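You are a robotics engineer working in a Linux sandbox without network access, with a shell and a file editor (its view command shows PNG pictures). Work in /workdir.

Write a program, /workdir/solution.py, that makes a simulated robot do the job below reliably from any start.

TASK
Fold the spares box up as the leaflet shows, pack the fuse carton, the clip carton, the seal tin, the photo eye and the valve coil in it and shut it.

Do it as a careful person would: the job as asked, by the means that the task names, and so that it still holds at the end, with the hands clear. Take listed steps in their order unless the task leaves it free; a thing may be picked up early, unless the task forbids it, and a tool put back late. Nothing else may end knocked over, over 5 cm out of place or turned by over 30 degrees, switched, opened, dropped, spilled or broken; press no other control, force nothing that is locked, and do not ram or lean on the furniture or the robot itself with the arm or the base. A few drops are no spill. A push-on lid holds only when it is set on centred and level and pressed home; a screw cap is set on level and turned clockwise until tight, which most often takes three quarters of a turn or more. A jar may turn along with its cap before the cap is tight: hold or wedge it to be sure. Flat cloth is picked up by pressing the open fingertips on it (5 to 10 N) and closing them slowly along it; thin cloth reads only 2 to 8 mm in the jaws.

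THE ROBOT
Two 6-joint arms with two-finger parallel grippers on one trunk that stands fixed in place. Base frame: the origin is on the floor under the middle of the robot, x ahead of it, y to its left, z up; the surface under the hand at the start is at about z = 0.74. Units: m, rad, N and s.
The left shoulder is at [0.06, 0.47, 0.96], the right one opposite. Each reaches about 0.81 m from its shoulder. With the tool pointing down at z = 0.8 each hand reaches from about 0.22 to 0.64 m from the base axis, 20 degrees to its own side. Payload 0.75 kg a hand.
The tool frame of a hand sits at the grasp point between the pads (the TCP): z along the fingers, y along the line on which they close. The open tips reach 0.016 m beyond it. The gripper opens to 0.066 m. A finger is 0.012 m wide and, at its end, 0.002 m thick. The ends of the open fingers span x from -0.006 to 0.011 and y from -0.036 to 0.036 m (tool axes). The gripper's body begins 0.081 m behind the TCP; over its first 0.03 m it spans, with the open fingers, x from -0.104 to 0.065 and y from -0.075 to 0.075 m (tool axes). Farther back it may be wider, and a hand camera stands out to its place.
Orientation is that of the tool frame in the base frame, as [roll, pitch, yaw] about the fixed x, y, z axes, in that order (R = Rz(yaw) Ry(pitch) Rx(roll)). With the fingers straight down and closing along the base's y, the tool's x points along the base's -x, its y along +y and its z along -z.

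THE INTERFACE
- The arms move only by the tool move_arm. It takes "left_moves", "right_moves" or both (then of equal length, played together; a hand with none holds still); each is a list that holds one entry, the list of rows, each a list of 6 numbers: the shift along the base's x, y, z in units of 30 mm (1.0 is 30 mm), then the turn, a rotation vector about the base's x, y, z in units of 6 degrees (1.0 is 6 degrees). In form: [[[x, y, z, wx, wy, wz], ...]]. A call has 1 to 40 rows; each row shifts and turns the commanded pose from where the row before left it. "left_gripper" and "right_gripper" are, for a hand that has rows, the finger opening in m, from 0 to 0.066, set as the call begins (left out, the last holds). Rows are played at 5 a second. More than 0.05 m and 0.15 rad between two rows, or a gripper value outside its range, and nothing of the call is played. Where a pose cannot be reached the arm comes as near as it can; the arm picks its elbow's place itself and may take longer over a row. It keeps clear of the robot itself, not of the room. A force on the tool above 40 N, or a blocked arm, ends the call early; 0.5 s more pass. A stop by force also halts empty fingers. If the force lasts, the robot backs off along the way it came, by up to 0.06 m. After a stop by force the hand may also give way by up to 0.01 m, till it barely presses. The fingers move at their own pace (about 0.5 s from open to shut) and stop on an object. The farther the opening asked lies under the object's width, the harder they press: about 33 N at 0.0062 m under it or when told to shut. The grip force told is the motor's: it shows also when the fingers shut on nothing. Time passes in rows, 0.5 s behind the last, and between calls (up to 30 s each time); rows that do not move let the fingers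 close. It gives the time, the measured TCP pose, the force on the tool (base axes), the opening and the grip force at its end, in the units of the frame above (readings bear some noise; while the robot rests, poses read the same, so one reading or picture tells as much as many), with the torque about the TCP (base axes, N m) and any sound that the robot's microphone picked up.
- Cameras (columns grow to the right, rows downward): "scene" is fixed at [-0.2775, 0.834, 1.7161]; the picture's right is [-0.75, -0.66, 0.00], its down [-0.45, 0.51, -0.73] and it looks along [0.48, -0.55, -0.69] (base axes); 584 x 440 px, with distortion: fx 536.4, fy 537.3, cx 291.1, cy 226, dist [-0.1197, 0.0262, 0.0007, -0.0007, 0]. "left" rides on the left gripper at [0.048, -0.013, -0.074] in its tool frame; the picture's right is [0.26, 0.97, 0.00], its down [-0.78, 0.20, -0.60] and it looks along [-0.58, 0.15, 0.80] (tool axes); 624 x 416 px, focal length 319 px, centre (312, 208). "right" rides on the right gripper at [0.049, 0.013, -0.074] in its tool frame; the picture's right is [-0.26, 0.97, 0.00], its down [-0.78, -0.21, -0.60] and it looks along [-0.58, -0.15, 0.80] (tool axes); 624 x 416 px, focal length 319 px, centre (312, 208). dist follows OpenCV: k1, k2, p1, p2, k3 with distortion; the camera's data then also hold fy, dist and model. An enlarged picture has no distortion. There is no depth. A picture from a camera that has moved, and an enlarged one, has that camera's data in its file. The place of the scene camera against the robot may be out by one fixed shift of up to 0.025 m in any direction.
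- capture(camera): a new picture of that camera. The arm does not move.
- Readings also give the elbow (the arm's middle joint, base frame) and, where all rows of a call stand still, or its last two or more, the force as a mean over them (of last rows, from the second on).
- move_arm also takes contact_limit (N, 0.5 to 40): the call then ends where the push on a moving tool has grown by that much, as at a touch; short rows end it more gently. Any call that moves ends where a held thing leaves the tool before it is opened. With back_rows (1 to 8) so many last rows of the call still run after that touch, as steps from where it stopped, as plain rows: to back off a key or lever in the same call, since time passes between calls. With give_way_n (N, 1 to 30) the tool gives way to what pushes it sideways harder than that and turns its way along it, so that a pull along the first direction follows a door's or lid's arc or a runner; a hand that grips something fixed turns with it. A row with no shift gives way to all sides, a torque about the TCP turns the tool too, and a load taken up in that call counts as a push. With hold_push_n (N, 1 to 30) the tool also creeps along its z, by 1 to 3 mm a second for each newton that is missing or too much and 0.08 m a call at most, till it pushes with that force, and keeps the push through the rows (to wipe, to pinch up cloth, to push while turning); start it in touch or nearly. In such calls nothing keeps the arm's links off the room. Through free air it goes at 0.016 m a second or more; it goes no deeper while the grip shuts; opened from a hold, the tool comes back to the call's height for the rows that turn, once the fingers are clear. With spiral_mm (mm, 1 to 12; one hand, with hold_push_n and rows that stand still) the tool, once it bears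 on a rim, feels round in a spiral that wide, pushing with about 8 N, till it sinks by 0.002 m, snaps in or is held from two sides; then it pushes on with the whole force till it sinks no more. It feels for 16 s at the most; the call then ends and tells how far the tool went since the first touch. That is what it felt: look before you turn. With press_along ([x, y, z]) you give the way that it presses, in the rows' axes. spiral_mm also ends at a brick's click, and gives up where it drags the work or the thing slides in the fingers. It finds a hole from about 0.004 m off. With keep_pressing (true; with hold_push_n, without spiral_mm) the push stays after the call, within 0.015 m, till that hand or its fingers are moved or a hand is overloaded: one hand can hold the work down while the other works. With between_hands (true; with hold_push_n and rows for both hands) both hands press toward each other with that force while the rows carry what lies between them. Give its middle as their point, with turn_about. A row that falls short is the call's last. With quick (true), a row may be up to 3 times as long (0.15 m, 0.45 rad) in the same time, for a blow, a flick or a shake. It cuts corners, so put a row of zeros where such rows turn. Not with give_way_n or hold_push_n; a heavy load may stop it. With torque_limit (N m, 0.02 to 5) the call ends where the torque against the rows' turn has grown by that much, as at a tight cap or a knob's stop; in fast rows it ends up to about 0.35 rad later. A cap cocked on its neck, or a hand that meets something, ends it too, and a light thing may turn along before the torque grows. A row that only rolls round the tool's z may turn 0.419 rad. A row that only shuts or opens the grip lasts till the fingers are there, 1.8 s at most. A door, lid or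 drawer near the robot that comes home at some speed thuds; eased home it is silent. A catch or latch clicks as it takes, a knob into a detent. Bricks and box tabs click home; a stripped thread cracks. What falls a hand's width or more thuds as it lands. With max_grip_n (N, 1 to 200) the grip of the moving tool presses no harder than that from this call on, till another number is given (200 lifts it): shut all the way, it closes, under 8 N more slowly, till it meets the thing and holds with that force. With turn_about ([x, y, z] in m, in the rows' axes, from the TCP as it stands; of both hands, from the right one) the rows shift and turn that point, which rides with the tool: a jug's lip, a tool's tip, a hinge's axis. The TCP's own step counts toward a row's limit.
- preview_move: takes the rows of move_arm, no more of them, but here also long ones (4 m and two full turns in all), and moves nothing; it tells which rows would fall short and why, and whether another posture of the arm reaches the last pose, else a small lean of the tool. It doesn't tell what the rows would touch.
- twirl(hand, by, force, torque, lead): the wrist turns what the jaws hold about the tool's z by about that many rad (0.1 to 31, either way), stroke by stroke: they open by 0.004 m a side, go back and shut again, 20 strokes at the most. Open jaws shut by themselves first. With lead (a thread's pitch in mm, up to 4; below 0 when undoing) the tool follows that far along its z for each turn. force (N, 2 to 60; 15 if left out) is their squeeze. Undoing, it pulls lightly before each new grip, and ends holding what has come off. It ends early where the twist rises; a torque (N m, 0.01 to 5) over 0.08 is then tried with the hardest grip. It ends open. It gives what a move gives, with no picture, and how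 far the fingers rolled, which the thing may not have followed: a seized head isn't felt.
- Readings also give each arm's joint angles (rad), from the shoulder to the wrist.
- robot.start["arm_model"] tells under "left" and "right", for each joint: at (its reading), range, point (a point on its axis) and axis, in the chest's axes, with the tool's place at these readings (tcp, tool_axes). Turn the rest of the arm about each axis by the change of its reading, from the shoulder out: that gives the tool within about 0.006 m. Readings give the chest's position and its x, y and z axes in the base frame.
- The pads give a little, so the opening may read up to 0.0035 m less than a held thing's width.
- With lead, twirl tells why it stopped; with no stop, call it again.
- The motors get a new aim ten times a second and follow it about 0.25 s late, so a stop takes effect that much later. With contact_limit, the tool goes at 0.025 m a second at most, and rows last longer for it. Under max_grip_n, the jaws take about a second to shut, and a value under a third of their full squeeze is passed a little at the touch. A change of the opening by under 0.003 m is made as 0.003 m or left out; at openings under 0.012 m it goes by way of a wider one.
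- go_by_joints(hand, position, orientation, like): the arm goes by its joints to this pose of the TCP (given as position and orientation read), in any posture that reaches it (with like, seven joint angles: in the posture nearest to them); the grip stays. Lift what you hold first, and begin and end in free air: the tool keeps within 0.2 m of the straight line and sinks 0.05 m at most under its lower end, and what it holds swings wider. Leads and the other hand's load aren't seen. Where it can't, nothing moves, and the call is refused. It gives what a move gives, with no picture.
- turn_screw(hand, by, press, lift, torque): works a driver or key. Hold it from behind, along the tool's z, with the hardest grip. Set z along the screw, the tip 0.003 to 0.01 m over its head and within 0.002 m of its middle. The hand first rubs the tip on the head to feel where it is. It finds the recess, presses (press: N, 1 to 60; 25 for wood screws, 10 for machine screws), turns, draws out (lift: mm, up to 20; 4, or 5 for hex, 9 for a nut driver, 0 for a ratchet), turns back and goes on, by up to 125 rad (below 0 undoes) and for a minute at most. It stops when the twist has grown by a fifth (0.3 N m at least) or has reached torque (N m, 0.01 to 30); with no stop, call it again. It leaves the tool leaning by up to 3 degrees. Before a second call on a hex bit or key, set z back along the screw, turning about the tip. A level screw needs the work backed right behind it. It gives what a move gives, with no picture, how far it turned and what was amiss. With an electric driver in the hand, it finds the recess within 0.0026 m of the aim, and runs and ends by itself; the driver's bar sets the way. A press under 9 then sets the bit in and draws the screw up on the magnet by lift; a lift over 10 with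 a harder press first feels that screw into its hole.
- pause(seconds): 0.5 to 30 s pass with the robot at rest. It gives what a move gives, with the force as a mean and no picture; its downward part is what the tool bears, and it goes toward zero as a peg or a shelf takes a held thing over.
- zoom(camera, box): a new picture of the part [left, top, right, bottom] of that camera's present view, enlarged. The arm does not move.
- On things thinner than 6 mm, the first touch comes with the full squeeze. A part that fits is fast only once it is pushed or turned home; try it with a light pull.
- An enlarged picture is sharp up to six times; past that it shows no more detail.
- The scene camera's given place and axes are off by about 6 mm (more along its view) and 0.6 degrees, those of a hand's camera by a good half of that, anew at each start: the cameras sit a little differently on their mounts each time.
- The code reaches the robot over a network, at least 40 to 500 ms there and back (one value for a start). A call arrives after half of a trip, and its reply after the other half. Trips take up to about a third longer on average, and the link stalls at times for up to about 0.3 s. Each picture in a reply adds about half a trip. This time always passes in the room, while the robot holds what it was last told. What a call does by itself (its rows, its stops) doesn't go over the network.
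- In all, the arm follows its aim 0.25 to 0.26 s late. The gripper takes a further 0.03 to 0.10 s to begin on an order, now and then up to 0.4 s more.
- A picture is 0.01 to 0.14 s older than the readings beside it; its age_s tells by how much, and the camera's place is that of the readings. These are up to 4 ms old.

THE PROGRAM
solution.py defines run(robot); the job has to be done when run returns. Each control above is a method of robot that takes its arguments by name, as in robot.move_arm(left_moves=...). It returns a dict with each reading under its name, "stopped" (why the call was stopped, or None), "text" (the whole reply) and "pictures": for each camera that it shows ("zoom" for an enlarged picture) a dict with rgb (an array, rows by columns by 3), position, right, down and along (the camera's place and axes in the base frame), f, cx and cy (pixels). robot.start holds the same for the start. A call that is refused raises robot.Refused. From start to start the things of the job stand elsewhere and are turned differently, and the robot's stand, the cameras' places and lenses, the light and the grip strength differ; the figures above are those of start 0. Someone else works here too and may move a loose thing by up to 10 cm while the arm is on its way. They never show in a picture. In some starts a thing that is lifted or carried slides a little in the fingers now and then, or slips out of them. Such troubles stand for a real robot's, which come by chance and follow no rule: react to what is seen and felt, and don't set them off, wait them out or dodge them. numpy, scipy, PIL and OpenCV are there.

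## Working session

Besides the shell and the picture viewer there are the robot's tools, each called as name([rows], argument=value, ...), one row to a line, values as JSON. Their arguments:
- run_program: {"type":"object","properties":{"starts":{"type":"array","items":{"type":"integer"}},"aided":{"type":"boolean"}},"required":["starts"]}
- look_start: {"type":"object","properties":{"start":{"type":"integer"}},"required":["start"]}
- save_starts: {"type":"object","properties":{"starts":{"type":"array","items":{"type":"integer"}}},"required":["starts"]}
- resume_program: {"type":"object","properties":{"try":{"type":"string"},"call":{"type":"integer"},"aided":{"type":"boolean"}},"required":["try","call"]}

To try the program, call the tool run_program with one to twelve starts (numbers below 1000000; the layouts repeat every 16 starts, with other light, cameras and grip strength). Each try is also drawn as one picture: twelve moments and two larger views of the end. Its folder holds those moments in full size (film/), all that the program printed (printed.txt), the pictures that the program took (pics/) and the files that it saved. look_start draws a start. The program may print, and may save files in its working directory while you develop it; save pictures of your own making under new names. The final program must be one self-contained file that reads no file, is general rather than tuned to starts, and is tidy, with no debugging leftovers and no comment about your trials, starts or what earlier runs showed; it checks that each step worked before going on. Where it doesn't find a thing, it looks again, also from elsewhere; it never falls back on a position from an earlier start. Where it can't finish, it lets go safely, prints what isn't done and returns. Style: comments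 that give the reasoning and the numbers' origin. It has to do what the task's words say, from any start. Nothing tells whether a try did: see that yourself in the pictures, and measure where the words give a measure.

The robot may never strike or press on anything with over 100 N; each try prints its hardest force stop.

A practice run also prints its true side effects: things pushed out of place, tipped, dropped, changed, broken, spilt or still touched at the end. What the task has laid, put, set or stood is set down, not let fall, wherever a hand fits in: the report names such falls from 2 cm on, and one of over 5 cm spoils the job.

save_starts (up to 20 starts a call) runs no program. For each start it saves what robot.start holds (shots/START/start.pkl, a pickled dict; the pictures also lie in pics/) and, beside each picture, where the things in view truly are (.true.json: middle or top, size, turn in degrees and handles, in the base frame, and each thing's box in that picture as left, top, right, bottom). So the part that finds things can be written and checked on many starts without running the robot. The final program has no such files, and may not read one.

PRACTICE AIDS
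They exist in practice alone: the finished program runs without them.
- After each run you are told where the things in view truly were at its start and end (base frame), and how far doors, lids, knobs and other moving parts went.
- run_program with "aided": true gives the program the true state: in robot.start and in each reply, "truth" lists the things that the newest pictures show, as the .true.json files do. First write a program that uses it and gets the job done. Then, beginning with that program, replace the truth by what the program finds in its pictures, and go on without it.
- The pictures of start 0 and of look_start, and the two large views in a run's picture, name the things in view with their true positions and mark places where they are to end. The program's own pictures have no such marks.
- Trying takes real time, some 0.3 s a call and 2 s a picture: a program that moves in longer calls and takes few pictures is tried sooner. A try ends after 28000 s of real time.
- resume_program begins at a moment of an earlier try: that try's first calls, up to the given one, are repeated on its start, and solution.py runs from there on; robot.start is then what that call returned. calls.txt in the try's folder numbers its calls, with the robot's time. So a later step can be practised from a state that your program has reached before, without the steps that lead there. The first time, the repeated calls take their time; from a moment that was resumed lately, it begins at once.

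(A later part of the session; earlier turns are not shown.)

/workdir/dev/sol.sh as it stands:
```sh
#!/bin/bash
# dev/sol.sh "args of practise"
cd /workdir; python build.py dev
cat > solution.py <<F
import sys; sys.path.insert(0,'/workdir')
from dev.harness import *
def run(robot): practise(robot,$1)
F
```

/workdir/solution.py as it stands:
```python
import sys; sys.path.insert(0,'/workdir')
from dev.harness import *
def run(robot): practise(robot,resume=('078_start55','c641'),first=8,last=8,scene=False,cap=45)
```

```bash
cd /workdir && cat src/g_fold.py src/j_run.py
```

```text
# ----------------------------------------------------------------------------------- folding

KEPT = 0.595  # share of the held angle that a crease keeps after HOLD seconds
HOLD = 6.5
LIFTED = 4.5  # an edge this high lets a fingertip under it
# Press and squeeze (N) and tilt of the fingertips' line, for one pinch after another. The
# press must hold the inner tip in place by friction while the squeeze holds the edge.
PINCHES = [(22, 10, 0), (24, 12, -0.6), (24, 12, 0.6), (24, 14, 0)]

# A panel that lies flat, in box axes: a point of its hinge, the ways out to its edge and along
# the hinge toward the working arm, its depth, the side for the hand's camera.
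Flat = namedtuple('Flat', 'hinge out along depth camera')


def pinch_pose(box, arm, flat, inner, turn, width):
    return leaning_pose(box, arm, inner, flat.out * sind(turn) - UP * cosd(turn),
                        flat.out * cosd(turn) + UP * sind(turn), width, flat.camera, flat.along)


def pinch(bench, arm, flat, turn, attempt):
    """Raise a flat panel's edge, under which no finger fits yet.

    One fingertip presses just inside the crease, the other stands on the table against the
    edge. The hand squeezes the panel between them and rolls about the inner tip.
    """
    box, out = bench.box, flat.out
    press, squeeze, rock = PINCHES[attempt % len(PINCHES)]
    width = min(OPEN, flat.depth + 13)
    level = rock - np.degrees(CARD / width)  # the outer tip stands lower by the card's thickness
    inner = flat.hinge + out * (flat.depth + 5 - width) + (CARD + 0.5) * UP

    def push(down):
        return -down * UP - 4 * box.along(out)  # the inward 4 N keep the outer tip at the edge

    bench.travel(arm, pinch_pose(box, arm, flat, inner + 8 * UP, level, width), width)
    bench.settle(arm, 1)
    arm.touch = TIP
    path = arm.line(pinch_pose(box, arm, flat, inner, level, width), 4)
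    bench.play({arm: path + path[-1:]}, push={arm: np.outer((0, 0.35, 0.7, 1), -5 * UP)})
    inner = inner - 7 * out
    bench.play({arm: arm.line(pinch_pose(box, arm, flat, inner, level, width), 4)}, push={arm: push(5)})
    bench.play({arm: [arm.aim] * 2}, push={arm: [push(0.6 * press), push(press)]}, take_up=False)
    bench.squeeze(arm, width - 20, squeeze)

    held = arm.width
    inner = inner + out * (width - held) / 2
    arm.touch = apply(inverse(pinch_pose(box, arm, flat, inner, level, held)), box.point(inner))
    steps = int(turn / 4.5)
    for k, angle in enumerate(np.linspace(0, turn, steps + 1)[1:], 1):
        x, z = held + 2 - flat.depth * (1 - cosd(angle)), flat.depth * sind(angle)  # from tip to edge
        roll = level + np.degrees(np.arctan2(z, x))
        T = pinch_pose(box, arm, flat, inner, roll, np.hypot(x, z) - 2)
        bench.play({arm: arm.follow([T])}, push={arm: push(press + 6)}, max_grip_n=squeeze + min(4, angle / 4))
        press -= max(0, arm.force[2] - 27)  # well under the force stop
        if arm.width < held - 12:  # the edge has slipped off; what it gained so far is kept
            break
        if k in (steps // 2, steps - 2, steps):
            bench.pause(2.5)
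    # The press comes off first, and the fingers open before they roll back.
    bench.play({arm: arm.follow([lifted(T, 1), lifted(T, 3)])}, take_up=False, learn=False)
    back = [pinch_pose(box, arm, flat, inner + height * UP, share * roll, width)
            for share, height in ((1, 6), (1, 8), (0.7, 10), (0.4, 12), (0, 14))]
    bench.play({arm: arm.follow(back)}, {arm: width}, max_grip_n=200)


def sweep_pose(box, arm, flat, angle, tilt, off=0):
    """The open hand's outer finger behind the panel, its tip 12 mm past the edge."""
    out = flat.out
    outward, inside = out * cosd(angle) + UP * sind(angle), UP * cosd(angle) - out * sind(angle)
    edge = flat.hinge + CARD / 2 * (UP - inside) + flat.depth * outward
    pad = tilt + 6  # the pads lean back by 6 degrees
    tip = edge - 12 * (out * sind(pad) + UP * cosd(pad) if angle < 90 - pad else outward)
    tip[2] = max(tip[2], np.clip(edge[2] - 6, 2.5, 4.5))  # no nearer to the table than the edge asks
    return leaning_pose(box, arm, tip + off * out, -out * sind(tilt) - UP * cosd(tilt),
                        UP * sind(tilt) - out * cosd(tilt), OPEN, flat.camera, flat.along, 5)


def sweep(bench, arm, flat, start, end, tilt):
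    """Push a raised panel over to the angle end, hold it there and let it come back gently."""
    box = bench.box

    def poses(angles, off=0):
        return [sweep_pose(box, arm, flat, angle, tilt, off) for angle in angles]

    bench.travel(arm, lifted(*poses([start], 8 + tilt / 4), 5), OPEN)
    bench.go(arm, *poses([start], 4), 5, within=2)
    arm.touch = apply(inverse(*poses([90])), box.point(flat.hinge + (flat.depth - 12) * UP))
    angles = np.linspace(start, end, int((end - start) / 7) + 2)
    # The crease takes 4 N at the edge, and it takes as much again to wedge the finger under.
    forces = [box.along(4 * UP * cosd(a) - 4 * flat.out * (sind(a) + max(0, 1 - a / 60))) for a in angles]
    bench.play({arm: arm.follow(poses(angles))}, push={arm: forces})
    bench.pause(HOLD)
    bench.play({arm: arm.follow(poses(np.linspace(end, 0.45 * end, 7)))}, learn=False)


def fold_flat(bench, name, flat, end, place, spots, stands, tilt=8):
    """Fold a flat panel until it stands within the range given; the arm at that end works."""
    arm, look_at = bench.arm_at(end), flat.hinge[1] + 15 * end
    held = [min(160, (stands[0] + 6) / KEPT)]
    pinches = count()

    def hands(box):
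        inner = flat.hinge - 12 * flat.out + CARD * UP
        return ([sweep_pose(box, arm, flat, angle, tilt) for angle in np.linspace(15, held[0], 5)]
                + [pinch_pose(box, arm, flat, inner + height * UP, 29, OPEN) for height in (0, 10)])

    def step(_):
        bench.set_up(name, end, look_at, *place, spots, hands, [{name: 90}, {name: held[0]}])
        angle = bench.box.angles[name]
        if flat.depth * sind(angle) < LIFTED:
            pinch(bench, arm, flat, 36, next(pinches))
            bench.see(end, look_at, {name: 8})
            return
        sweep(bench, arm, flat, angle, held[-1], tilt)
        # Folded this far, a side brings its ears down on the end walls, which bend them outward.
        bench.see(end, look_at, {name: KEPT * held[-1]} | {e: -15 for e in EARS if PANELS[e].parent == name})
        short = stands[0] + 3 - bench.box.angles[name]
        held.append(held[-1] + np.clip(short / KEPT, 0, 6) * (short < 30))

    bench.until(lambda: bench.box.angles[name] >= stands[0] + 2 - len(held), step, 10, bench.recheck(end, look_at, name))


def edge_place(bench, u, reach):
    """The x of the box that puts an edge that far from its middle where it can be pinched."""
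    return bench.near_x + reach if u == NEAR else 510 - reach


def fold_side(bench, u):
    flat = Flat(vec(u * SIDE_X, -55, 0), u * X, -Y, SIDE_HEIGHT, -Y)
    spots = [(u * x, y) for x in (-10, 15, 40) for y in (45, 62)]
    fold_flat(bench, side(u), flat, FRONT, (edge_place(bench, u, SIDE_X + SIDE_HEIGHT), -35), spots, (86, 95))


def fold_wing(bench, u):
    flat = Flat(vec(u * WING_X, 253, 0), u * X, Y, WING_DEPTH, u * Y)
    spots = [(u * x, y) for x in (-15, 5, 25) for y in (165, 178)]
    fold_flat(bench, wing(u), flat, BACK, (edge_place(bench, u, WING_X + WING_DEPTH), -60), spots, (89, 100))


def fold_flap(bench):
    """Short of square, so that it later springs against the front wall and holds the lid shut."""
    flat = Flat(vec(0, FLAP_Y, 0), Y, -X, FLAP_DEPTH, -X)
    spots = [(x, y) for x in (-45, -20, 0, 20, 45) for y in (160, 172)]
    fold_flat(bench, 'flap', flat, BACK, (360, -60), spots, (68, 84), tilt=25)


def take_card(bench, arm, name, above, *poses):
    """Come down over a standing panel's edge, go through the poses and grip it by its faces."""
    bench.travel(arm, above, 40)
    bench.settle(arm, 4)
    for T in poses:
        bench.go(arm, T, within=2)
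    bench.squeeze(arm, 0, 15)
    if arm.width < 0.7:  # the pads give, so the card reads 2 mm
        raise Trouble(f'the {name} was not between the fingers')


def ear_pose(box, u, v, flip, angle, stand, height=28):
    """Fingers from above on both faces of an ear, 46 mm from its hinge; stand: the side's angle.

    The wrist has no turn to spare for an ear that is bent outward, so it then only shifts.
    """
    up = u * X * cosd(stand) + UP * sind(stand)
    outward, camera = (v * Y * cosd(a) + (UP * cosd(stand) - u * X * sind(stand)) * sind(a) for a in (angle, max(angle, 0)))
    return grip_pose(box, vec(u * SIDE_X, v * EAR_Y, CARD / 2) + height * up + 46 * outward, -up, flip * camera)


def fold_ear(bench, u, v):
    """An ear is gripped and turned by the wrist, as a mere push would bend its side instead."""
    name, arm, held = ear(u, v), bench.arm_at(v), 152
    look = bench.recheck(v, 80 * v, name, side(u))

    def flip(box, u):
        angles = np.linspace(box.angles[ear(u, v)], held, 20)
        return max((1, -1), key=lambda f: min(arm.ease(ear_pose(box, u, v, f, a, 89)) for a in angles))

    def hands(box):
        return [ear_pose(box, k, v, way, a, 85)
                for k in (NEAR, FAR) for way in [flip(box, k)] for a in (-20, 40, 100, held)]

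    def step(attempt):
        spots = [(x, -v * y) for x in (-25, 0, 25) for y in (45, 65, 95)]
        bench.set_up(('ears', v), v, 80 * v, 370, 32 if v == BACK else -52, spots, hands)
        look()
        box = bench.box
        found, stand, way = box.angles[name], box.angles[side(u)], flip(box, u)
        start, end = max(found, 0), held + 4 * attempt

        def at(angle, stand=89, height=28):  # the side is kept square: bent outward, it would stay so
            return ear_pose(box, u, v, way, angle, stand, height)

        take_card(bench, arm, name, at(found, stand, 66), at(found, stand), at(start, stand))
        bench.play({arm: arm.follow([at(a, np.interp(a - start, (0, 20), (stand, 89)))
                                     for a in np.linspace(start, end, 22)])})
        bench.settle(arm, 2, 2)
        bench.pause(HOLD + 0.5)
        bench.play({arm: arm.follow([at(a) for a in np.linspace(end, KEPT * end, 9)])})
        bench.play({arm: [arm.aim] + arm.line(at(KEPT * end, height=62))}, {arm: 20}, max_grip_n=200)
        bench.see(v, 80 * v, {name: KEPT * end, side(u): stand})

    bench.until(lambda: bench.box.angles[name] > 78, step, 4, look)


INNER_WALL = Flat(vec(0, 55 - EDGE_Y, 0), -Y, -X, 55, -X)  # bends at both creases of the wall top
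FRONT_CREASES = ('front wall', 'wall top', 'inner wall')


def front_state(box):
    """The front wall's angle, and the roll of the inner wall against it."""
    front, top, inner = (box.angles[name] for name in FRONT_CREASES)
    return front, top + inner


def front_angles(front, roll):
    return dict(zip(FRONT_CREASES, (front, roll / 2, roll / 2)))


def front_ray(angle):
    return ray(angle) * (1, -1, 1)


PUSH_OPENING = 50


def push_pose(box, arm, front, roll, r, off=0):
    """The outer fingertip behind the inner wall, r from its hinge. At first it lies flat, as a wedge."""
    slope, depth = front + roll, EDGE_Y - INNER_Y
    tilt = np.interp(slope, (50, 130), (38, 8))
    edge = on_inner_wall(front, roll, depth, np.interp(roll, (35, 100), (0.3, 0.72)))
    tip = edge - (depth - r) * front_ray(max(slope, 84 - tilt))
    tip[2] = max(tip[2], 2.5)
    return leaning_pose(box, arm, tip - off * Y, -front_ray(90 - tilt), -front_ray(-tilt), PUSH_OPENING, -X, -X)


# Stages of rolling the inner wall over: the roll, the front wall's angle, the hand's tilt and
# the play left to the finger outside.
ROLL_STAGES = np.array([(60, 84, 47, 2), (75, 84, 36, 2), (90, 84, 23, 1), (105, 86, 12, 1), (120, 89, 2, 0),
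                        (135, 90, -4, 0), (150, 90, -7, 0), (162, 90, -10, 1)])


def roll_pose(box, arm, front, roll):
    """One fingertip on the inner wall, the other outside the front wall. Also gives the opening."""
    tilt, play = (np.interp(roll, ROLL_STAGES[:, 0], column) for column in ROLL_STAGES.T[2:])
    width = (on_inner_wall(90, roll, 39, 0.7)[1] + END_Y + CARD / 2 + play) / cosd(tilt)
    tilt = min(50, tilt + 90 - front)
    closing = front_ray(180 - tilt)
    outer = on_inner_wall(front, roll, 39, 0.7) - width * closing
    return leaning_pose(box, arm, outer, -front_ray(90 - tilt), closing, width, -X, -X), width


def push_front(bench, arm, r, stages, back):
    """Set the fingertip at r and push through the stages: front wall, roll, r and force.

    A fingertip that slid toward the hinge would buckle the inner crease, so r only grows.
    """
    box = bench.box
    start = (*np.maximum(front_state(box), 0), r, 0)
    way = [start] + [stage for stage in stages if sum(stage[:2]) > sum(start[:2]) + 10]

    def play(states):
        """The push is square to the wall, at last straight down; the wedge takes 2 N more."""
        forces = [box.along(force * front_ray(min(front + roll + 80, 265)) + 2 * Y * max(0, 1 - front / 40))
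                  for front, roll, _, force in states]
        bench.play({arm: arm.follow([push_pose(box, arm, *state[:3]) for state in states])}, push={arm: forces})

    bench.travel(arm, lifted(push_pose(box, arm, *start[:3], 22), 5), PUSH_OPENING)
    bench.settle(arm, 2)
    bench.go(arm, push_pose(box, arm, *start[:3], 2), within=2)
    arm.touch = TIP - PUSH_OPENING / 2 * np.sign(arm.aimed()[:3, 1] @ box.along(Y)) * Y
    for a, b in zip(way, way[1:]):
        play(np.linspace(a, b, 5)[1:])
    bench.pause(HOLD)
    play(np.vstack([np.linspace(a, b, 5)[1:] for a, b in zip([way[-1], *back], back)]))
    bench.relax(arm)


def raise_front(bench, arm):
    roll = front_state(bench.box)[1] + 12  # the two upper creases give that much and spring back
    stages = [(front, roll, 36 + front / 30, 2.5) for front in (15, 35, 55, 75, 90)]
    push_front(bench, arm, 36, stages, [(42, roll - 12, 39, 0)])


def crease_wall_top(bench, arm):
    """Of two creases this close together, the one that gave first would take all the bending.

    Only a push near them loads the lower one so much more (by a third) that it is the one to
    give. Ears stand up to 3 mm too high and the wall top would shove them in, so the front wall
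    leans back while the inner wall comes down on them.
    """
    roll = front_state(bench.box)[1] + 8
    stages = [(72, roll, 16, 2), (90, roll + 5, 17, 4), (90, 55, 18, 10), (90, 68, 19, 10), (87, 82, 20, 10),
              (85, 96, 21, 10), (86, 110, 22, 10), (89, 122, 23, 10), (90, 132, 24, 10)]
    push_front(bench, arm, 16, stages, [(85, 80, 24, 2), (42, 65, 24, 0)])


def lock_tabs(bench, arm):
    """Shut the fingers on both walls and push the tabs down. Tells whether they clicked.

    The tabs drag over the base, so the inner wall has to rise by their length before it can
    drop into the slots. Rocking the hand shifts it against the front wall either way.
    """
    clicks = bench.clicks

    def rocked(T, angle):
        return turn_about(apply(T, TIP), np.radians(angle) * bench.box.hand * bench.box.along(X)) @ T

    for _ in range(6):
        if arm.width > 12:
            bench.go(arm, shifted(rocked(arm.tool(), 3), bench.box.along((0, -1, 1))), width=0, learn=False)
    bench.squeeze(arm, 0, 16)
    top = arm.aimed()
    for depth in (3, 6, 9, 12):
        if bench.clicks < clicks + 2:
            bench.go(arm, lifted(rocked(top, -depth), -depth), learn=False, max_grip_n=16)
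    bench.relax(arm)
    return bench.clicks > clicks


def roll_front(bench, arm):
    """Stand the front wall against the ears, roll the inner wall over them and lock it."""
    box = bench.box
    front, roll = front_state(box)

    def roll_through(stages):
        for angle, stand, *_ in stages:
            T, width = roll_pose(box, arm, stand, angle)
            bench.go(arm, T, 6, width, push={arm: np.zeros(3)}, max_grip_n=200)

    def arc(start, end):
        bench.play({arm: arm.follow([roll_pose(box, arm, *state)[0] for state in np.linspace(start, end, 8)])})

    bench.travel(arm, *roll_pose(box, arm, front - 12, roll - 8))
    bench.settle(arm, 2)
    arc((front - 12, roll - 8), (82, roll))
    for _ in range(3):
        roll_through(ROLL_STAGES[ROLL_STAGES[:, 0] > roll + 5])
        if lock_tabs(bench, arm):
            bench.squeeze(arm, 30, 200)
            return True
        # The sprung wall would hook a finger that left upward, so the hand goes back as it came.
        roll = 90
        roll_through(ROLL_STAGES[ROLL_STAGES[:, 0] >= roll][-2::-1])
        if not bench.other(arm).load.any():  # no longer pinned, the box may have moved
            break
    arc((84, roll), (40, roll))
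    return False


def fold_front(bench):
    arm, pinches = bench.arm_at(FRONT), count()

    def hands(box):
        return ([push_pose(box, arm, 90, 110, 22), pinch_pose(box, arm, INNER_WALL, vec(0, -129, CARD), 42, OPEN)]
                + [roll_pose(box, arm, 90, roll)[0] for roll in (75, 105, 150)])

    def step(_):
        bench.set_up('front wall', FRONT, -110, 370, -20, list(product((-15, 0, 15), (20, 35, 50))), hands)
        front, roll = front_state(bench.box)
        if on_inner_wall(front, roll, EDGE_Y - INNER_Y, 0.5)[2] < LIFTED:
            pinch(bench, arm, INNER_WALL, 45, next(pinches))
            bench.see(FRONT, -130, front_angles(1, 8))
        elif front < 35:
            raise_front(bench, arm)
            bench.see(FRONT, -110, front_angles(52, roll))
        elif roll < 58:
            crease_wall_top(bench, arm)
            bench.see(FRONT, -110, front_angles(52, 75))
        else:
            clicked = roll_front(bench, arm)
            bench.see(FRONT, -80, front_angles(90, 180) if clicked else front_angles(55, 105))

    def locked():  # nothing but its tabs would keep the inner wall rolled this far
        front, roll = front_state(bench.box)
        return front > 80 and roll > 160

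    bench.until(locked, step, 10, bench.recheck(FRONT, -100, *FRONT_CREASES))
# ----------------------------------------------------------------------------------- the job

STEPS = [('find the blank', Bench.calibrate),
         ('clear the work area', clear_work_area),
         *[(f'fold up the {side(u)}', fold_side, u) for u in (FAR, NEAR)],
         *[(f'turn in the {ear(u, v)}', fold_ear, u, v) for v in (BACK, FRONT) for u in (NEAR, FAR)],
         ('raise and lock the front wall', fold_front),
         *[(f'crease the {wing(u)}', fold_wing, u) for u in (NEAR, FAR)],
         ('crease the flap', fold_flap),
         ('set the box square', place_box),
         *[(f'pack the {part.name}', pack, part) for part in PARTS],
         ('shut the lid', shut_lid),
         ('press it home', press_home)]


def run(robot):
    bench = Bench(robot)
    for k, (what, step, *arguments) in enumerate(STEPS):
        try:
            step(bench, *arguments)
        except Exception as trouble:  # whatever it was, the hands still have to get clear
            print(f'Could not {what}: {trouble}.')
            print('Not done:', '; '.join(what for what, *_ in STEPS[k:]))
            break
    try:
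        bench.let_go()
        for arm in bench.arms:
            bench.park(arm)
    except (Trouble, robot.Refused) as trouble:
        print(f'The hands are not clear: {trouble}.')
```

```bash
cd /workdir && cat src/h_pack.py src/i_lid.py
```

```text
# ----------------------------------------------------------------------------------- packing

GRIP_FORCE = 12.0  # holds several times a part's weight and spares the light cartons
GRIP_HEIGHT = 8.0  # fingertips just under a part's middle
INSIDE = vec(0, 5.5, CARD)  # middle of the floor that the doubled front wall and the flap leave free

# The tool's pose in the part's frame, the part's width there, and the least that the fingers may read.
Grip = namedtuple('Grip', 'pose width least')
Move = namedtuple('Move', 'arm grip goal')


def part_points(lie):
    ends = corners(lie.size)[::3 if is_round(lie.size) else 1]
    return apply(lie.pose, np.linspace(ends[:, None], ends[None], 7).reshape(-1, 3))


def note_parts(bench, view):
    """Note where the view shows parts, and return those."""
    seen = {part: lie for part in PARTS if (lie := measure_part(view, part))}
    bench.lies.update(seen)
    return seen


def look_about(bench, target, distance):
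    arm = bench.arm_near(target)
    bench.withdraw(bench.other(arm))
    return bench.views(arm, target, unit(X + 0.6 * unit((target - arm.shoulder) * (1, 1, 0))), distance)


def find_part(bench, part):
    """Look where it was last seen, then all over the table, then all over from other sides."""
    spots = [vec(x, way * y, 0) for x, y in ((360, 350), (520, 300), (270, 300), (320, 490), (560, 480), (620, 150), (380, 100))
             for way in (-1, 1)]
    looks = []
    if last := bench.lies.pop(part, None):
        looks.append((middle_of(last) * (1, 1, 0), 5))
        spots.sort(key=lambda spot: length(spot - middle_of(last)))
    for spot, sides in looks + [(spot, sides) for sides in (1, 4) for spot in spots]:
        views = []
        for view in islice(look_about(bench, spot, 330), sides):
            if part in note_parts(bench, view):
                return
            views.append(view)
        if lie := measure_propped(views, part):
            bench.lies[part] = lie
            return
    raise Trouble(f'the {part.name} is not to be found')


def obstacles_to(bench, part):
    card = bench.box.cloud()
    return np.vstack([card[card[:, 2] > 5]] + [part_points(lie) for p, lie in bench.lies.items() if p != part])


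def hand_axes(yaw, roll, lean):
    yaw, roll, lean = np.radians((yaw, roll, lean))
    return rotation(yaw * UP) @ rotation(roll * X) @ rotation(lean * Y) @ tool_axes(-UP, X)


def best_first(lie, costs):
    """Grips in the order of their costs. It also counts if the hand gets far out, where the leaflet stands."""
    def cost(entry):
        return entry[0] + max(0, apply(lie.pose @ entry[1].pose, BODY_POINTS)[:, 0].max() - 600) / 3

    return [grip for _, grip in sorted(costs, key=cost)]


def square_grips(lie):
    """Grips across the breadth of a part that lies level, upright ones first."""
    costs, width = [], lie.size[1]
    for lean, roll, yaw in product(range(-36, 37, 12), (0, 8, -8), range(0, 360, 30 if is_round(lie.size) else 180)):
        R = hand_axes(yaw, roll, lean)
        T = pose(R, (GRIP_HEIGHT + abs(roll) / 6) * UP - R @ TIP)
        costs.append((abs(lean) + 3 * abs(roll), Grip(T, width, width - 5.5)))  # the pads give by up to 3.5 mm
    return [] if lie.propped else best_first(lie, costs)


def all_grips(bench, part):
    """A part that is propped or hemmed in may also be taken askew, where it is narrowest.

    It may then turn in the fingers, down to its thickness, so that only serves to put it aside.
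    """
    lie, costs = bench.lies[part], []
    if lie.propped or length(obstacles_to(bench, part) - middle_of(lie)).min() < 80:
        for yaw, roll, lean in product(range(0, 360, 15), range(-24, 25, 12), range(-36, 37, 18)):
            R = hand_axes(yaw, roll, lean)
            T, width = pose(R, middle_of(lie) - R @ TIP), np.ptp(apply(lie.pose, corners(lie.size)) @ R[:, 1])
            if width < OPEN - 5:
                costs.append((width + (abs(roll) + abs(lean)) / 4, Grip(inverse(lie.pose) @ T, width, 13)))
    return square_grips(lie) + best_first(lie, costs)


def stance(lie):
    """A propped part is put down turned toward flat, by up to 40 degrees, so that it settles flat."""
    R = lie.pose[:3, :3]
    R = rotation(0.7 * cross(np.copysign(1, R[2, 2]) * R[:, 2], UP)) @ R
    points = corners(lie.size) @ R.T
    return pose(R, -vec(*points.mean(axis=0)[:2], points[:, 2].min()))


def over(T):
    """Just above a grip, and enough to the camera's side to have all of the part in the picture."""
    return T @ pose(p=(16, 0, -72))


def plan_move(bench, part, grips, goals):
    """An arm and a grip that serve where the part lies and at one of the goals; or None."""
    lie, obstacles = bench.lies[part], obstacles_to(bench, part)

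    def works(arm, grip, where):
        T = where @ grip.pose
        return (arm.span(T) < REACH - 15  # an arm near full stretch steers too coarsely
                and all(arm.ease(there) > 0 for there in (T, over(T), lifted(T, 75)))
                and hand_points(T, grip.width + 7)[:, 2].min() > 2
                and clearance(T, grip.width + 7, obstacles) > 0)

    for grip, arm in product(grips, sorted(bench.arms, key=lambda arm: -arm.side * lie.pose[1, 3])):
        if works(arm, grip, lie.pose):
            goal = next((goal for goal in goals if works(arm, grip, goal)), None)
            if goal is not None:
                return Move(arm, grip, goal)
    return None


def can_take(bench, part):
    return plan_move(bench, part, all_grips(bench, part), [bench.lies[part].pose]) is not None


def holds(arm, grip):
    return grip.least < arm.width < grip.width + 2.5 and arm.grip > GRIP_FORCE / 2


def has_stayed(bench, part, arm, come_over):
    """A last look from just above. It notes how the part lies, and tells whether that is still as planned."""
    lie, seen = bench.lies[part], measure_part(bench.view(arm), part)
    unclear = not seen or seen.size != lie.size
    if unclear:  # gone, or hard to tell from what is behind it
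        find_part(bench, part)
        seen = bench.lies[part]
        if seen.propped or seen.size != lie.size:
            return False
    # A round part has no yaw, and the others look the same after half a turn.
    turn = 0 if is_round(seen.size) else wrapped(2 * difference(lie.pose, seen.pose)[5]) / 2
    bench.lies[part] = Lie(pose(rotation(turn * UP) @ lie.pose[:3, :3], seen.pose[:3, 3]), seen.size)
    if length(difference(lie.pose, seen.pose)[:3]) > 12 or abs(turn) > 0.25:
        return False
    if unclear:
        come_over()
    return True


def pick_up(bench, part, move):
    """Grip the part, unless it has been moved."""
    arm, grip, lie = move.arm, move.grip, bench.lies[part]
    T, obstacles = lie.pose @ grip.pose, obstacles_to(bench, part)
    openings = [w for w in (OPEN, grip.width + 16) if clearance(T, w, obstacles) > 4 and hand_points(T, w)[:, 2].min() > 2]
    width = min(OPEN, max(openings, default=grip.width + 8))

    def come_over():
        bench.make_room(bench.other(arm), [over(T), lifted(move.goal @ grip.pose, 70)])
        bench.travel(arm, over(T), OPEN)

    come_over()
    if not lie.propped and not has_stayed(bench, part, arm, come_over):
        return False
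    T = bench.lies[part].pose @ grip.pose
    bench.go(arm, backed(T, 32 + 15 * lie.propped), width=width, within=1.5)
    bench.go(arm, T, 6, within=1.5)
    bench.squeeze(arm, 0, GRIP_FORCE)
    if not holds(arm, grip):
        raise Trouble(f'the {part.name} was not between the fingers')
    return True


def set_down(bench, arm, T):
    """Carry what the hand holds over all card, and lower it until the hand is at T."""
    height = max(40, bench.box.cloud()[:, 2].max() + 14)
    above, = arm.follow([lifted(T, height)])
    bench.go(arm, lifted(arm.aimed(), max(20, height + T[2, 3] - arm.aimed()[2, 3])), 12)
    bench.play({arm: arm.glide(arm.aim, above) + [above]}, take_up=False)
    bench.settle(arm, 4)
    bench.go(arm, lifted(T, 10), 10, within=1.5)
    bench.go(arm, T, 4)


def move_part(bench, part, move):
    """Pick the part up, set it down at the goal and see how it lies. Tells whether it was moved."""
    if not pick_up(bench, part, move):
        return False
    arm, grip, T = move.arm, move.grip, move.goal @ move.grip.pose
    origin, arm.cargo = arm.aimed(), grip.least
    try:
        set_down(bench, arm, T)
    except Trouble:
        if holds(arm, grip):  # something is in the way, so it goes back
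            set_down(bench, arm, origin)
        raise
    finally:
        arm.cargo = 0
        bench.lies[part] = Lie(pose(move.goal[:3, :3], arm.tool()[:3, 3] * (1, 1, 0)), part.size)  # to look there first
    bench.squeeze(arm, grip.width + 7, 200)
    bench.go(arm, backed(T, 65), 10)
    bench.go(arm, over(T), width=OPEN)
    if part not in note_parts(bench, bench.view(arm)):
        find_part(bench, part)
    return True


def work_area(bench):
    """Points over which the blank will pass as it is turned square and moved about."""
    start, goal = bench.box.place, bench.squared_place(MIDDLE_X, -35)
    places = [*np.linspace(start, goal, 6), *(bench.squared_place(x, y) for x in (360, 425) for y in (-85, 40))]
    return np.vstack([bench.box.changed(place=place).cloud()[::3, :2] for place in places])


def is_aside(area, point):
    return length(area - point[:2]).min() > 52  # half a part's diagonal, and room for the blank to stray


def shows_table(view, point):
    points = point + np.vstack([np.c_[radius * AROUND, np.zeros(len(AROUND))] for radius in (15, 30, 45)])
    return view.sample(view.project(apply(inverse(view.camera), points)))[3].mean() > 0.95


def draw_in(bench, part):
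    """A tilted fingertip reaches farther than a grip. It slides the part toward the arm's best range."""
    lie = bench.lies[part]
    top = middle_of(lie) + lie.size[2] / 2 * UP
    arm = bench.arm_near(top)
    shift = 90 * unit(vec(400, arm.side * 400, top[2]) - top)
    T = roomiest_press(arm, [top - 4 * unit(shift)], shift, obstacles_to(bench, part))  # off middle, lest it tip
    if T is None:
        raise Trouble(f'the {part.name} is out of reach')
    bench.make_room(bench.other(arm), [T])
    bench.press(arm, T, 9)
    bench.slide(arm, shift, 9)
    bench.relax(arm)
    bench.lies[part] = lie._replace(pose=shifted(lie.pose, shift))
    find_part(bench, part)


def put_aside(bench, part, area):
    """Move the part to a bare spot beside the work area, where its arm reaches it well."""
    if not can_take(bench, part):
        return draw_in(bench, part)
    for way in np.copysign(1, bench.lies[part].pose[1, 3]) * vec(1, -1):
        spots = [vec(x, way * y, 0) for y in (370, 430, 465) for x in (400, 315, 485, 360, 440, 280)]
        for view in islice(look_about(bench, vec(400, way * 430, 0), 360), 3):
            note_parts(bench, view)
            others = [middle_of(lie) for p, lie in bench.lies.items() if p != part]
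            bare = [spot for spot in spots if is_aside(area, spot) and shows_table(view, spot)
                    and all(length(spot - other) > 80 for other in others)]
            put = stance(bench.lies[part])
            goals = [on_table(*spot[:2], yaw) @ put for spot in bare for yaw in np.arange(12) * np.pi / 6]
            if move := plan_move(bench, part, all_grips(bench, part), goals):
                return move_part(bench, part, move)
    raise Trouble(f'there is no room for the {part.name}')


def clear_work_area(bench):
    area = work_area(bench)
    for part in PARTS:
        if part not in bench.lies:
            find_part(bench, part)
    for part in sorted(PARTS, key=lambda part: -abs(bench.lies[part].pose[1, 3])):
        bench.until(lambda: part in bench.lies and is_aside(area, middle_of(bench.lies[part])),
                    lambda _: put_aside(bench, part, area), 5, lambda: find_part(bench, part))


def slot_poses(box, part):
    """Lengthwise along y, either way round, with 9 mm to spare at each end."""
    x, row = part.slot
    middle = box.point(INSIDE + (x, 33.5 * row * box.hand, 0))
    return [pose(rotation((box.place[2] + turn) * UP), middle) for turn in (np.pi / 2, -np.pi / 2)]


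def is_inside(bench, part):
    """In the box, and clear of where the wings and the flap come down."""
    points = apply(inverse(bench.box.frame()), part_points(bench.lies[part]))
    return (abs(points - INSIDE) < (82, 73.5, 42)).all()


def place_box(bench):
    """Square in the middle, where it stays for packing and shutting."""
    bench.set_up('packing', FRONT, -40, MIDDLE_X, 0, [(0, 0), (0, 30)], lambda box: [], turned=4)
    bench.withdraw(*bench.arms)
    bench.see(FRONT, -40)  # the finger takes it along a little as it leaves


def pack(bench, part):
    """A part that falls into the box is set down anew, if the fingers fit beside it."""
    packed = False

    def step(_):
        nonlocal packed
        if move := plan_move(bench, part, square_grips(bench.lies[part]), slot_poses(bench.box, part)):
            moved = move_part(bench, part, move)
            bench.see(BACK if move.arm is bench.arm_at(BACK) else FRONT, 0)
            off = middle_of(bench.lies[part]) - slot_poses(bench.box, part)[0][:3, 3]
            packed = moved and is_inside(bench, part) and length(off[:2]) < 12
        elif is_inside(bench, part) and not can_take(bench, part):
            packed = True
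        else:
            put_aside(bench, part, work_area(bench))
            bench.see(FRONT, -40)

    def look_again():
        bench.see(FRONT, -40)
        find_part(bench, part)

    find_part(bench, part)
    bench.until(lambda: packed, step, 8, look_again)
# ---------------------------------------------------------------------------------- shutting
# The lid's crease stays sprung, and so does the flap's. Once the flap is behind the front
# wall the two springs hold each other. Until then one hand has to pin the box against the
# lid's spring, and then the two hands take the box between them.

STEEP = 79  # behind a flatter lid the hand fits only at its edge


def wing_grip_pose(box, back, lid, off=0):
    """On both faces of the near wing, which is the only handle on the flat lid."""
    outward = ray(np.interp(back + lid, (0, 60), (70, 115)))
    return grip_pose(box, on_lid(back, lid, 85, 22) + off * outward - (WING_X - 2) * X, -outward, Y)


def lid_pose(box, back, lid, r, tilt, width=0, off=0):
    """A fingertip behind the lid, r from its hinge; the hand is tilted back."""
    tip = on_lid(back, lid, 154.6, -2.5) - (154.6 - r) * ray(max(back + lid, STEEP))
    return finger_pose(box, tip + off * Y, -ray(90 - tilt), ray(-tilt), width, -X)


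def back_corner_pose(box, lid, play):
    """One fingertip on the lid and the other behind the back wall. Also gives the opening."""
    tip = on_lid(90, lid, 50, -2.5)
    y = END_Y + CARD / 2 + play - tip[1]
    z = min(tip[2] - 38, np.sqrt(65 ** 2 - y ** 2), 1.15 * y)
    return lid_pose(box, 90, lid, 50, np.degrees(np.arctan2(z, y)), np.hypot(y, z)), np.hypot(y, z)


def front_corner_pose(box, lid, slope, width):
    """One fingertip on the lid and the other, sloping down from it, before the flap."""
    closing = 90 + lid + slope
    return finger_pose(box, on_lid(90, lid, 123, -2.5), ray(closing + 90), ray(closing), width, -X)


def wall_top_pose(box):
    """Shut fingertips on the front wall, with the hand lying back out of the lid's way."""
    return grip_pose(box, vec(0, -77, 56) + 5 * ray(45), vec(0, 1, -1), vec(0, 1, 1))


def lift_lid(bench, arm):
    """Crease the back wall far enough for a finger to get under the lid."""
    box = bench.box
    back, lid = box.angles['back wall'], box.angles['lid']
    take_card(bench, arm, wing(NEAR), wing_grip_pose(box, back, lid, 38), wing_grip_pose(box, back, lid))
    arm.touch = TIP
    states = [(angle, min(angle / 3, 8)) for angle in np.linspace(back, 58, 16)]
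    bench.play({arm: arm.follow([wing_grip_pose(box, *state) for state in states])},
               push={arm: [box.along(3 * ray(angle + 40)) for angle, _ in states]})
    bench.pause(HOLD)
    bench.play({arm: arm.follow([wing_grip_pose(box, *state) for state in np.linspace((58, 8), (22, 6), 8)])})
    bench.play({arm: [arm.aim] + arm.line(wing_grip_pose(box, 22, 6, 48))}, {arm: 30}, max_grip_n=200)


def lower_lid(bench, arm):
    """Push the back wall up, and the lid over until its flap hangs before the front wall."""
    box = bench.box
    back, lid = box.angles['back wall'], box.angles['lid']

    def push(*states):
        way = np.vstack([np.linspace(a, b, 9)[1:] for a, b in zip(states, states[1:])])
        bench.play({arm: arm.follow([lid_pose(box, *state) for state in way])})

    if lid < 39:
        bench.travel(arm, lid_pose(box, back, lid, 122, 38, off=22), 0)
        push((back, lid, 123, 38), (back + 15, max(lid, 12), 123, 38), (90, max(lid, 26), 123, 38))
        bench.pause(4)
        push((90, max(lid, 26), 123, 38), (90, 45, 60, 40))
    else:  # near the hinge, or a lid creased this far would bring its wings down on the back ears
        bench.travel(arm, lid_pose(box, back, lid, 18, 48, off=45), 0)
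        push((back, lid, 18, 48), (90, 45, 18, 48), (90, 45, 18, 40))
    bench.go(arm, lid_pose(box, 90, 45, 50, 38, 65), 6, 65)  # the outer finger passes over the corner
    for angle, play in ((48, 8), (55, 4), (62, 2)):  # farther on, the flap would meet the pinning hand
        T, width = back_corner_pose(box, angle, play)
        bench.go(arm, T, 6, width)
    bench.settle(arm, 1.5)


# Stages of tucking the flap in: the lid's angle, the slope of the line between the fingertips
# and their opening. They open again only once that line is nearly level, or the lid would rise.
TUCK_STAGES = [(68, 46, 48), (68, 52, 35), (73, 52, 35), (79, 52, 35), (80, 20, 35), (83, 20, 60), (90, 20, 60)]


def tuck_flap(bench, front, back):
    """The front hand bends the flap in past square and brings it down behind the front wall."""
    box = bench.box
    bench.pins.clear()
    bench.play({front: [front.aim] * 2 + front.line(backed(lifted(front.aimed(), 3), 70), 10)})
    bench.go(front, backed(front_corner_pose(box, 66, 40, 64), 50), width=64)
    bench.go(front, front_corner_pose(box, 66, 40, 64), 8)
    for lid, slope, width in TUCK_STAGES:
        T, opening = back_corner_pose(box, lid - 2, 1)
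        bench.play({front: front.line(front_corner_pose(box, lid, slope, width), 5), back: back.line(T, 5)},
                   {front: width, back: opening})
    bench.pause(HOLD)
    for arm in (back, front):
        bench.play({arm: [arm.aim] + arm.line(backed(arm.aimed(), 60), 8)}, {arm: OPEN})


def see_lid(bench):
    """From low behind, where a lid that stands ajar shows against the table."""
    bench.see(BACK, 0, {'back wall': 88, 'lid': 92}, slants=(50, 42, 35))


def lid_gap(box):
    """How high the lid's front edge stands over the walls."""
    return on_lid(box.angles['back wall'], box.angles['lid'], FLAP_Y - LID_Y)[2] - on_lid(90, 90, 0)[2]


def is_tucked(box):
    """A flap that is not behind the front wall holds the lid up by all its depth."""
    return box.angles['back wall'] > 75 and lid_gap(box) < 0.7 * FLAP_DEPTH


def shut_lid(bench):
    front, back = bench.arm_at(FRONT), bench.arm_at(BACK)

    def step(_):
        if front not in bench.pins:
            bench.withdraw(back)
            bench.press(front, wall_top_pose(bench.box), 16)
            bench.pins[front] = 'lid'
        angles = bench.box.angles
        if on_lid(angles['back wall'], angles['lid'], FLAP_Y - LID_Y)[2] < 42:
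            lift_lid(bench, back)
            bench.see(BACK, 170, {'back wall': 18, 'lid': 8})
            return
        lower_lid(bench, back)
        bench.box = bench.box.changed({'back wall': 49, 'lid': 35})  # what the creases keep if it springs open
        tuck_flap(bench, front, back)
        bench.withdraw(front, back)
        see_lid(bench)

    bench.until(lambda: is_tucked(bench.box), step, 6, bench.recheck(BACK, 100, 'back wall', 'lid'))


def press_home(bench):
    """The back wall gives a little once it is let go, and lifts the lid. Friction keeps it where it is pressed."""
    arm, presses = bench.arm_at(FRONT), 0

    def step(_):
        nonlocal presses
        shut_lid(bench)
        T = pressing_pose(arm, bench.box.point((0, -50, 53 - presses)), 10)  # level, its top is at 56
        bench.travel(arm, lifted(T, 12 + max(0, lid_gap(bench.box))), 0)
        bench.go(arm, T, 4, within=1.5)
        bench.pause(HOLD)
        bench.withdraw(arm)
        see_lid(bench)
        presses += 1

    # The walls' rims blend with the lid's, so that a level lid reads up to 8 mm ajar.
    bench.until(lambda: presses and is_tucked(bench.box) and lid_gap(bench.box) < 11, step, 4, lambda: see_lid(bench))
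```

```bash
cd /workdir && cat dev/harness.py | head -220; cat build.py
```

```text
"""practice harness: solution.py = 'from dev.harness import *; def run(robot): practise(robot, ...)'"""
import copy,sys,os,pickle,time,traceback,gzip; sys.path.insert(0,'/workdir')
import numpy as np, kit
from kit import *
np.set_printoptions(linewidth=220,suppress=True,legacy='1.25')
S=dict(every={},bench=None,n=0,last={},shown={},oracle=False,gauge=np.zeros(3),seen=0,scene=True,step='')
class Counter:
    def __init__(s,robot): s._r=robot; s.start=robot.start; s.Refused=robot.Refused
    def __getattr__(s,k):
        f=getattr(s._r,k)
        def g(**kw):
            if S['n']>S.get('cap',1e9): S['cap']=1e9; raise RuntimeError('call cap')
            S['n']+=1; r=f(**kw); S['last']=r; S['every'].update(truth(r)); log_call(k,kw,r); return r
        return g
def log(*a):
    with open('log.txt','a') as f: print(*a,file=f)
def truth(r=None): return {t['name'].replace('spares box ','').replace('spares box','base'):t for t in (r or S['last']).get('truth',[])}
def true_name(n,hand):
    for u,w in ((NEAR,'near'),(FAR,'far')):
        if n.startswith(w): return ('left' if u*hand<0 else 'right')+n[len(w):].replace('wing','lid wing')
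    return 'lid flap' if n=='flap' else n
def true_angles(hand,t): return {n:t[true_name(n,hand)]['now'] for n in HINGES if true_name(n,hand) in t}
def true_place(box,t):
    A=[];B=[]
    for n,p in (('front wall',(0,-END_Y)),('back wall',(0,END_Y)),('near side',(-SIDE_X,0)),('far side',(SIDE_X,0))):
        if true_name(n,box.hand) in t: A.append((p[0]*box.hand,p[1])); B.append(1000*np.array(t[true_name(n,box.hand)]['pivot'][:2]))
    if len(A)<2: return None
    A=np.array(A);B=np.array(B); a=A-A.mean(0); b=B-B.mean(0)
    y=np.arctan2((a[:,0]*b[:,1]-a[:,1]*b[:,0]).sum(),(a*b).sum()); y=box.place[2]+wrapped(y-box.place[2])
    return np.r_[B.mean(0)-rotation(y*UP)[:2,:2]@A.mean(0),y]
def short(n): return n.replace('far wing','fwg').replace('near wing','nwg') if 'wing' in n else ''.join(w[0] for w in n.split()) if ' ' in n else n
def log_call(kind,kw,r):
    b=S['bench']
    if b is None or kind in('capture','zoom'): return
    st=[f.name+':%d'%f.lineno for f in traceback.extract_stack() if f.filename.endswith('kit.py') and f.name not in('send','order','play','note','go','squeeze','pause','until','step','<lambda>','settle')]
    if kind=='pause' and st and st[-1].startswith('photo'): return
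    out='%d %.0fs %s'%(S['n'],r.get('clock',0),'>'.join(st[-2:]))+(' pause' if kind=='pause' else '')
    for a in b.arms:
        if a.name+'_moves' in kw:
            a=copy.copy(a); a.read(r); T=a.tool(); tips=apply(T,[low_corner(T[:3,:3])+k*a.width/2*Y for k in ((1,-1) if a.width>3 else (0,))])
            if b.box: tips=apply(inverse(b.box.frame()),tips)
            out+=' | %s %s e%.1f w%.0f/%.0f F%s'%(a.name[0],tips.ravel().round().astype(int).tolist(),length(difference(T,a.aimed())[:3]),a.width,r.get(a.name+'_grip_force',0),a.force.round().astype(int).tolist())
    if b.box:
        t=truth(r); now={short(n):round(v) for n,v in true_angles(b.box.hand,t).items()}
        if 'base' in t: now['B']=(*(np.array(t['base']['centre'])*1000).round().astype(int).tolist(),int(t['base']['yaw']),t['base']['tilt'])
        out+=' '+' '.join('%s=%s'%(k,v) for k,v in now.items() if S['shown'].get(k,0)!=v); S['shown'].update(now)
    log(out.replace(', ',','),r.get('heard') or '',('STOP '+r['stopped'][:70]) if r.get('stopped') else '')
def scene(b):
    t={**S['every'],**truth()}
    if S['scene'] and 'truth' in S['last']: t={**t,**truth(b.robot.capture(camera='scene'))}
    return t
def zoom(b,p=(0,0,30),size=200):
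    pic=S['scene_pic']; C=np.stack([pic['right'],pic['down'],pic['along']],1); c=C.T@((b.box.point(p)+TABLE_HEIGHT*UP)/1000-pic['position'])
    u,v=pic['f']*c[:2]/c[2]+(pic['cx'],pic['cy']); h=size/1000*pic['f']/c[2]
    b.robot.zoom(camera='scene',box=[int(max(0,u-h)),int(max(0,v-h*.75)),int(min(583,u+h)),int(min(439,v+h*.75))])
def dump(kind,**d):
    S['seen']+=1; os.makedirs('data',exist_ok=True); pickle.dump(d,open('data/%03d_%s.pkl'%(S['n'],kind),'wb'))
_init=View.__init__
def init(s,picture,arm,tint=None):
    _init(s,picture,arm,tint); s.raw=dict(picture=picture,camera=s.camera,tint=s.tint,arm=arm.name,q=s.q,errors=arm.errors); s.t=truth(); s.n=S['n']
    if type(S['robot']).__name__!='Fake': dump('view',raw=s.raw,truth=s.t,gauge=S['gauge'],step=S['step'],box=S['bench'].box)
View.__init__=init
_mb=kit.measure_box
def mb(view,box,unsure=()):
    if type(S['robot']).__name__=='Fake': return box
    found=_mb(view,box,unsure); t=scene(S['bench']); true=None
    if t:
        p=true_place(box,t); true=box.changed(true_angles(box.hand,t),None if p is None else p+S['gauge'])
    dump('box',view=view.n,box=box,unsure=list(unsure),true=true,found=found)
    f=found or box; names=[n for n in HINGES if n in unsure or (true and abs(f.angles[n]-true.angles[n])>3)]
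    log('  SEE',view.n,'ok' if found else 'NONE',(f.place*[1,1,57.3]).round(1),'err',((f.place-true.place)*[1,1,57.3]).round(1) if true else '',' '.join('%s %.0f'%(n,f.angles[n])+('(%.0f)'%true.angles[n] if true else '') for n in names))
    if S['oracle'] and true:
        true.angles={n:(v if abs(v)>0.8 else 0.0) for n,v in true.angles.items()}; return true
    return found
kit.measure_box=mb
_mp=kit.measure_part
def mp(view,part):
    if type(S['robot']).__name__=='Fake': return S['robot'].part(view,part)
    lie=_mp(view,part); t=view.t.get(part.name)
    if lie:
        e=''
        if t: e='err %s yaw %.0f'%((lie.pose[:2,3]-1000*np.array(t['centre'][:2])-S['gauge'][:2]).round(1),np.degrees(wrapped(2*(np.arctan2(lie.pose[1,0],lie.pose[0,0])-np.radians(t['yaw'])))/2))
        log('  PART',view.n,part.name,lie.pose[:2,3].round(),lie.size if lie.size!=part.size else '',e)
    return lie
kit.measure_part=mp
_sb=kit.sight_blank
def sb(view,box):
    if type(S['robot']).__name__=='Fake': return Sighting(view.arm,view.q,inverse(on_table(*S['robot'].place))@view.camera,np.eye(6)*1e-8,1-abs(box.hand-Box(S['robot'].place).hand)/2)
    s=_sb(view,box); log('  BLANK',view.n,'share %.2f'%s.share,box.place.round(2)); return s
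kit.sight_blank=sb
_tr=Trouble.__init__
def tri(s,*a):
    _tr(s,*a); log('  TROUBLE',a,[f.name+':%d'%f.lineno for f in traceback.extract_stack() if f.filename.endswith('kit.py')][-4:])
Trouble.__init__=tri
_send=Rig.send
def send(b,*a):
    r=_send(b,*a)
    if r=='by force': log('  SILENT STOP')
    return r
Rig.send=send
_see=Bench.see
def see(b,*a,**k):
    _see(b,*a,**k)
    if type(S['robot']).__name__!='Fake': checkpoint(b,'c%d'%S['n'],quiet=True)
Bench.see=see
def checkpoint(b,name,quiet=False):
    rb=b.robot; b.robot=None; pickle.dump((b,{k:S[k] for k in('n','gauge','scene_pic','shown')}),open('%s.ckpt'%name,'wb')); b.robot=rb; quiet or log('CKPT',name,'call',S['n'])
def begin(robot,resume=None,oracle=False,scene=True):
    S.update(robot=robot,oracle=oracle,scene=scene)
    if isinstance(resume,list):
        def off(c):
            b,d=pickle.load(open('/workdir/runs/%s/%s.ckpt'%c,'rb')); return sum(abs(a.q-np.array(robot.start[a.name+'_joint angles'])[JOINTS]).sum() for a in b.arms)
        resume=min(resume,key=off); print('resume',resume,round(off(resume),3))
    if resume:
        b,d=pickle.load(open('/workdir/runs/%s/%s.ckpt'%resume,'rb')); S.update(d); b.robot=Counter(robot)
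    else: b=Bench(Counter(robot)); S['scene_pic']={k:v for k,v in robot.start['pictures']['scene'].items() if k!='rgb'}
    S['bench']=b
    for a in b.arms: a.__dict__.setdefault('push',-18*UP*a.load.any()); a.__dict__.setdefault('grip',0); a.__dict__.setdefault('cargo',0)
    if type(robot).__name__=='Fake': robot.adopt(b)
    return b
def practise(robot,resume=None,first=0,last=99,oracle=False,scene=True,skip=(),cap=200):
    b=begin(robot,resume,oracle,scene); done=[]; T0=time.time()
    for k,(what,step,*args) in enumerate(STEPS):
        if k<first or k>last or k in skip: continue
        log('=====',k,what); S['step']=what; n=S['n']; S['cap']=n+cap; t0=time.time()
        try: step(b,*args)
        except Trouble as t:
            print('FAILED',k,what,t); break
        except Exception:
            print('CRASH',k,what,traceback.format_exc()[-700:]); break
        if k==0 and 'truth' in S['last']:
            p=true_place(b.box,{**S['every'],**globals()['scene'](b)}); S['gauge']=np.zeros(3) if p is None else b.box.place-p; log('gauge',S['gauge'].round(3),[a.errors.round(3) for a in b.arms])
        checkpoint(b,k+1); done.append('%d:%d'%(k,S['n']-n))
    S['cap']=1e9; print('real %.0f s'%(time.time()-T0),'calls',' '.join(done),'total',S['n'])
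    if last==99:
        b.let_go()
        for a in b.arms: b.park(a)
        b.pause(10)
    if b.box: zoom(b)
    return b
def number():
    import re; m=re.search(r'start(\d+)',os.getcwd()); return int(m.group(1)) if m else 0
def tricks(drop=None,spring=False):
    """provoke the rare cases: a part falls into the box, the lid springs open"""
    if drop is not None:
        _s=Rig.settle
        def settle(b,arm,within,*a):
            if arm.cargo and within==4 and S['step']=='pack the '+PARTS[drop].name and not S.get('dropped'):
                S['dropped']=1; log('  TRICK drop'); b.squeeze(arm,OPEN,200); b.squeeze(arm,0,12)
            _s(b,arm,within,*a)
        Rig.settle=settle
    if spring:
        _t=kit.tuck_flap
        def tuck(b,front,back):
            kit.tuck_flap=_t; log('  TRICK spring'); b.pins.clear()
            b.play({back:[back.aim]+back.line(backed(back.aimed(),60),8)},{back:OPEN})
            b.play({front:[front.aim]*2+front.line(backed(lifted(front.aimed(),3),70),10)})
        kit.tuck_flap=tuck
def fumble(plan):
    """dev only: let parts go at given places. plan: {part index: (x,y,z) in box axes for the fingertips}"""
    _s=Rig.settle
    def settle(b,arm,within,*a):
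        for k,p in list(plan.items()):
            if arm.cargo and within==4 and S['step']=='pack the '+PARTS[k].name:
                del plan[k]; log('  TRICK fumble',p); q=arm.aim; T=arm.aimed()
                goal=arm.carry(q,b.box.point((p[0],p[1],0))*(1,1,0)+T[2,3]*UP); b.play({arm:arm.glide(q,goal)+[goal]})
                goal=arm.carry(goal,arm.aimed()[:3,3]*(1,1,0)+(p[2]+16)*UP); b.play({arm:arm.glide(arm.aim,goal)+[goal]})
                b.squeeze(arm,OPEN,200); w=arm.cargo; arm.cargo=0; b.play({arm:arm.glide(arm.aim,arm.carry(arm.aim,arm.aimed()[:3,3]+45*UP))}); b.squeeze(arm,0,12); arm.cargo=w; b.play({arm:[arm.aim]})
        _s(b,arm,within,*a)
    Rig.settle=settle
_pr=kit.measure_propped
def pr(views,part):
    l=_pr(views,part)
    if len(views)>2:
        t=next((v.t[part.name] for v in views if part.name in v.t),None)
        log('  PROPPED',len(views),part.name,l and (middle_of(l).round(),round(np.degrees(np.arccos(min(1,abs(l.pose[2,2])))))),t and ((1000*np.array(t['centre'])+(*S['gauge'][:2],-740)).round(),t.get('tilt')))
    return l
kit.measure_propped=pr
"""python build.py        -> solution.py (final, self-contained)
   python build.py dev    -> kit.py only (imported by the practice harness)"""
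import glob,sys
text='\n\n'.join(open(f).read().rstrip('\n')+'\n' for f in sorted(glob.glob('/workdir/src/*.py')))
open('/workdir/kit.py','w').write(text)
if len(sys.argv)==1: open('/workdir/solution.py','w').write(text)
```

```bash
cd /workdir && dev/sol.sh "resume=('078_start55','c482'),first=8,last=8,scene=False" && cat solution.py
```

```text
import sys; sys.path.insert(0,'/workdir')
from dev.harness import *
def run(robot): practise(robot,resume=('078_start55','c482'),first=8,last=8,scene=False)
```

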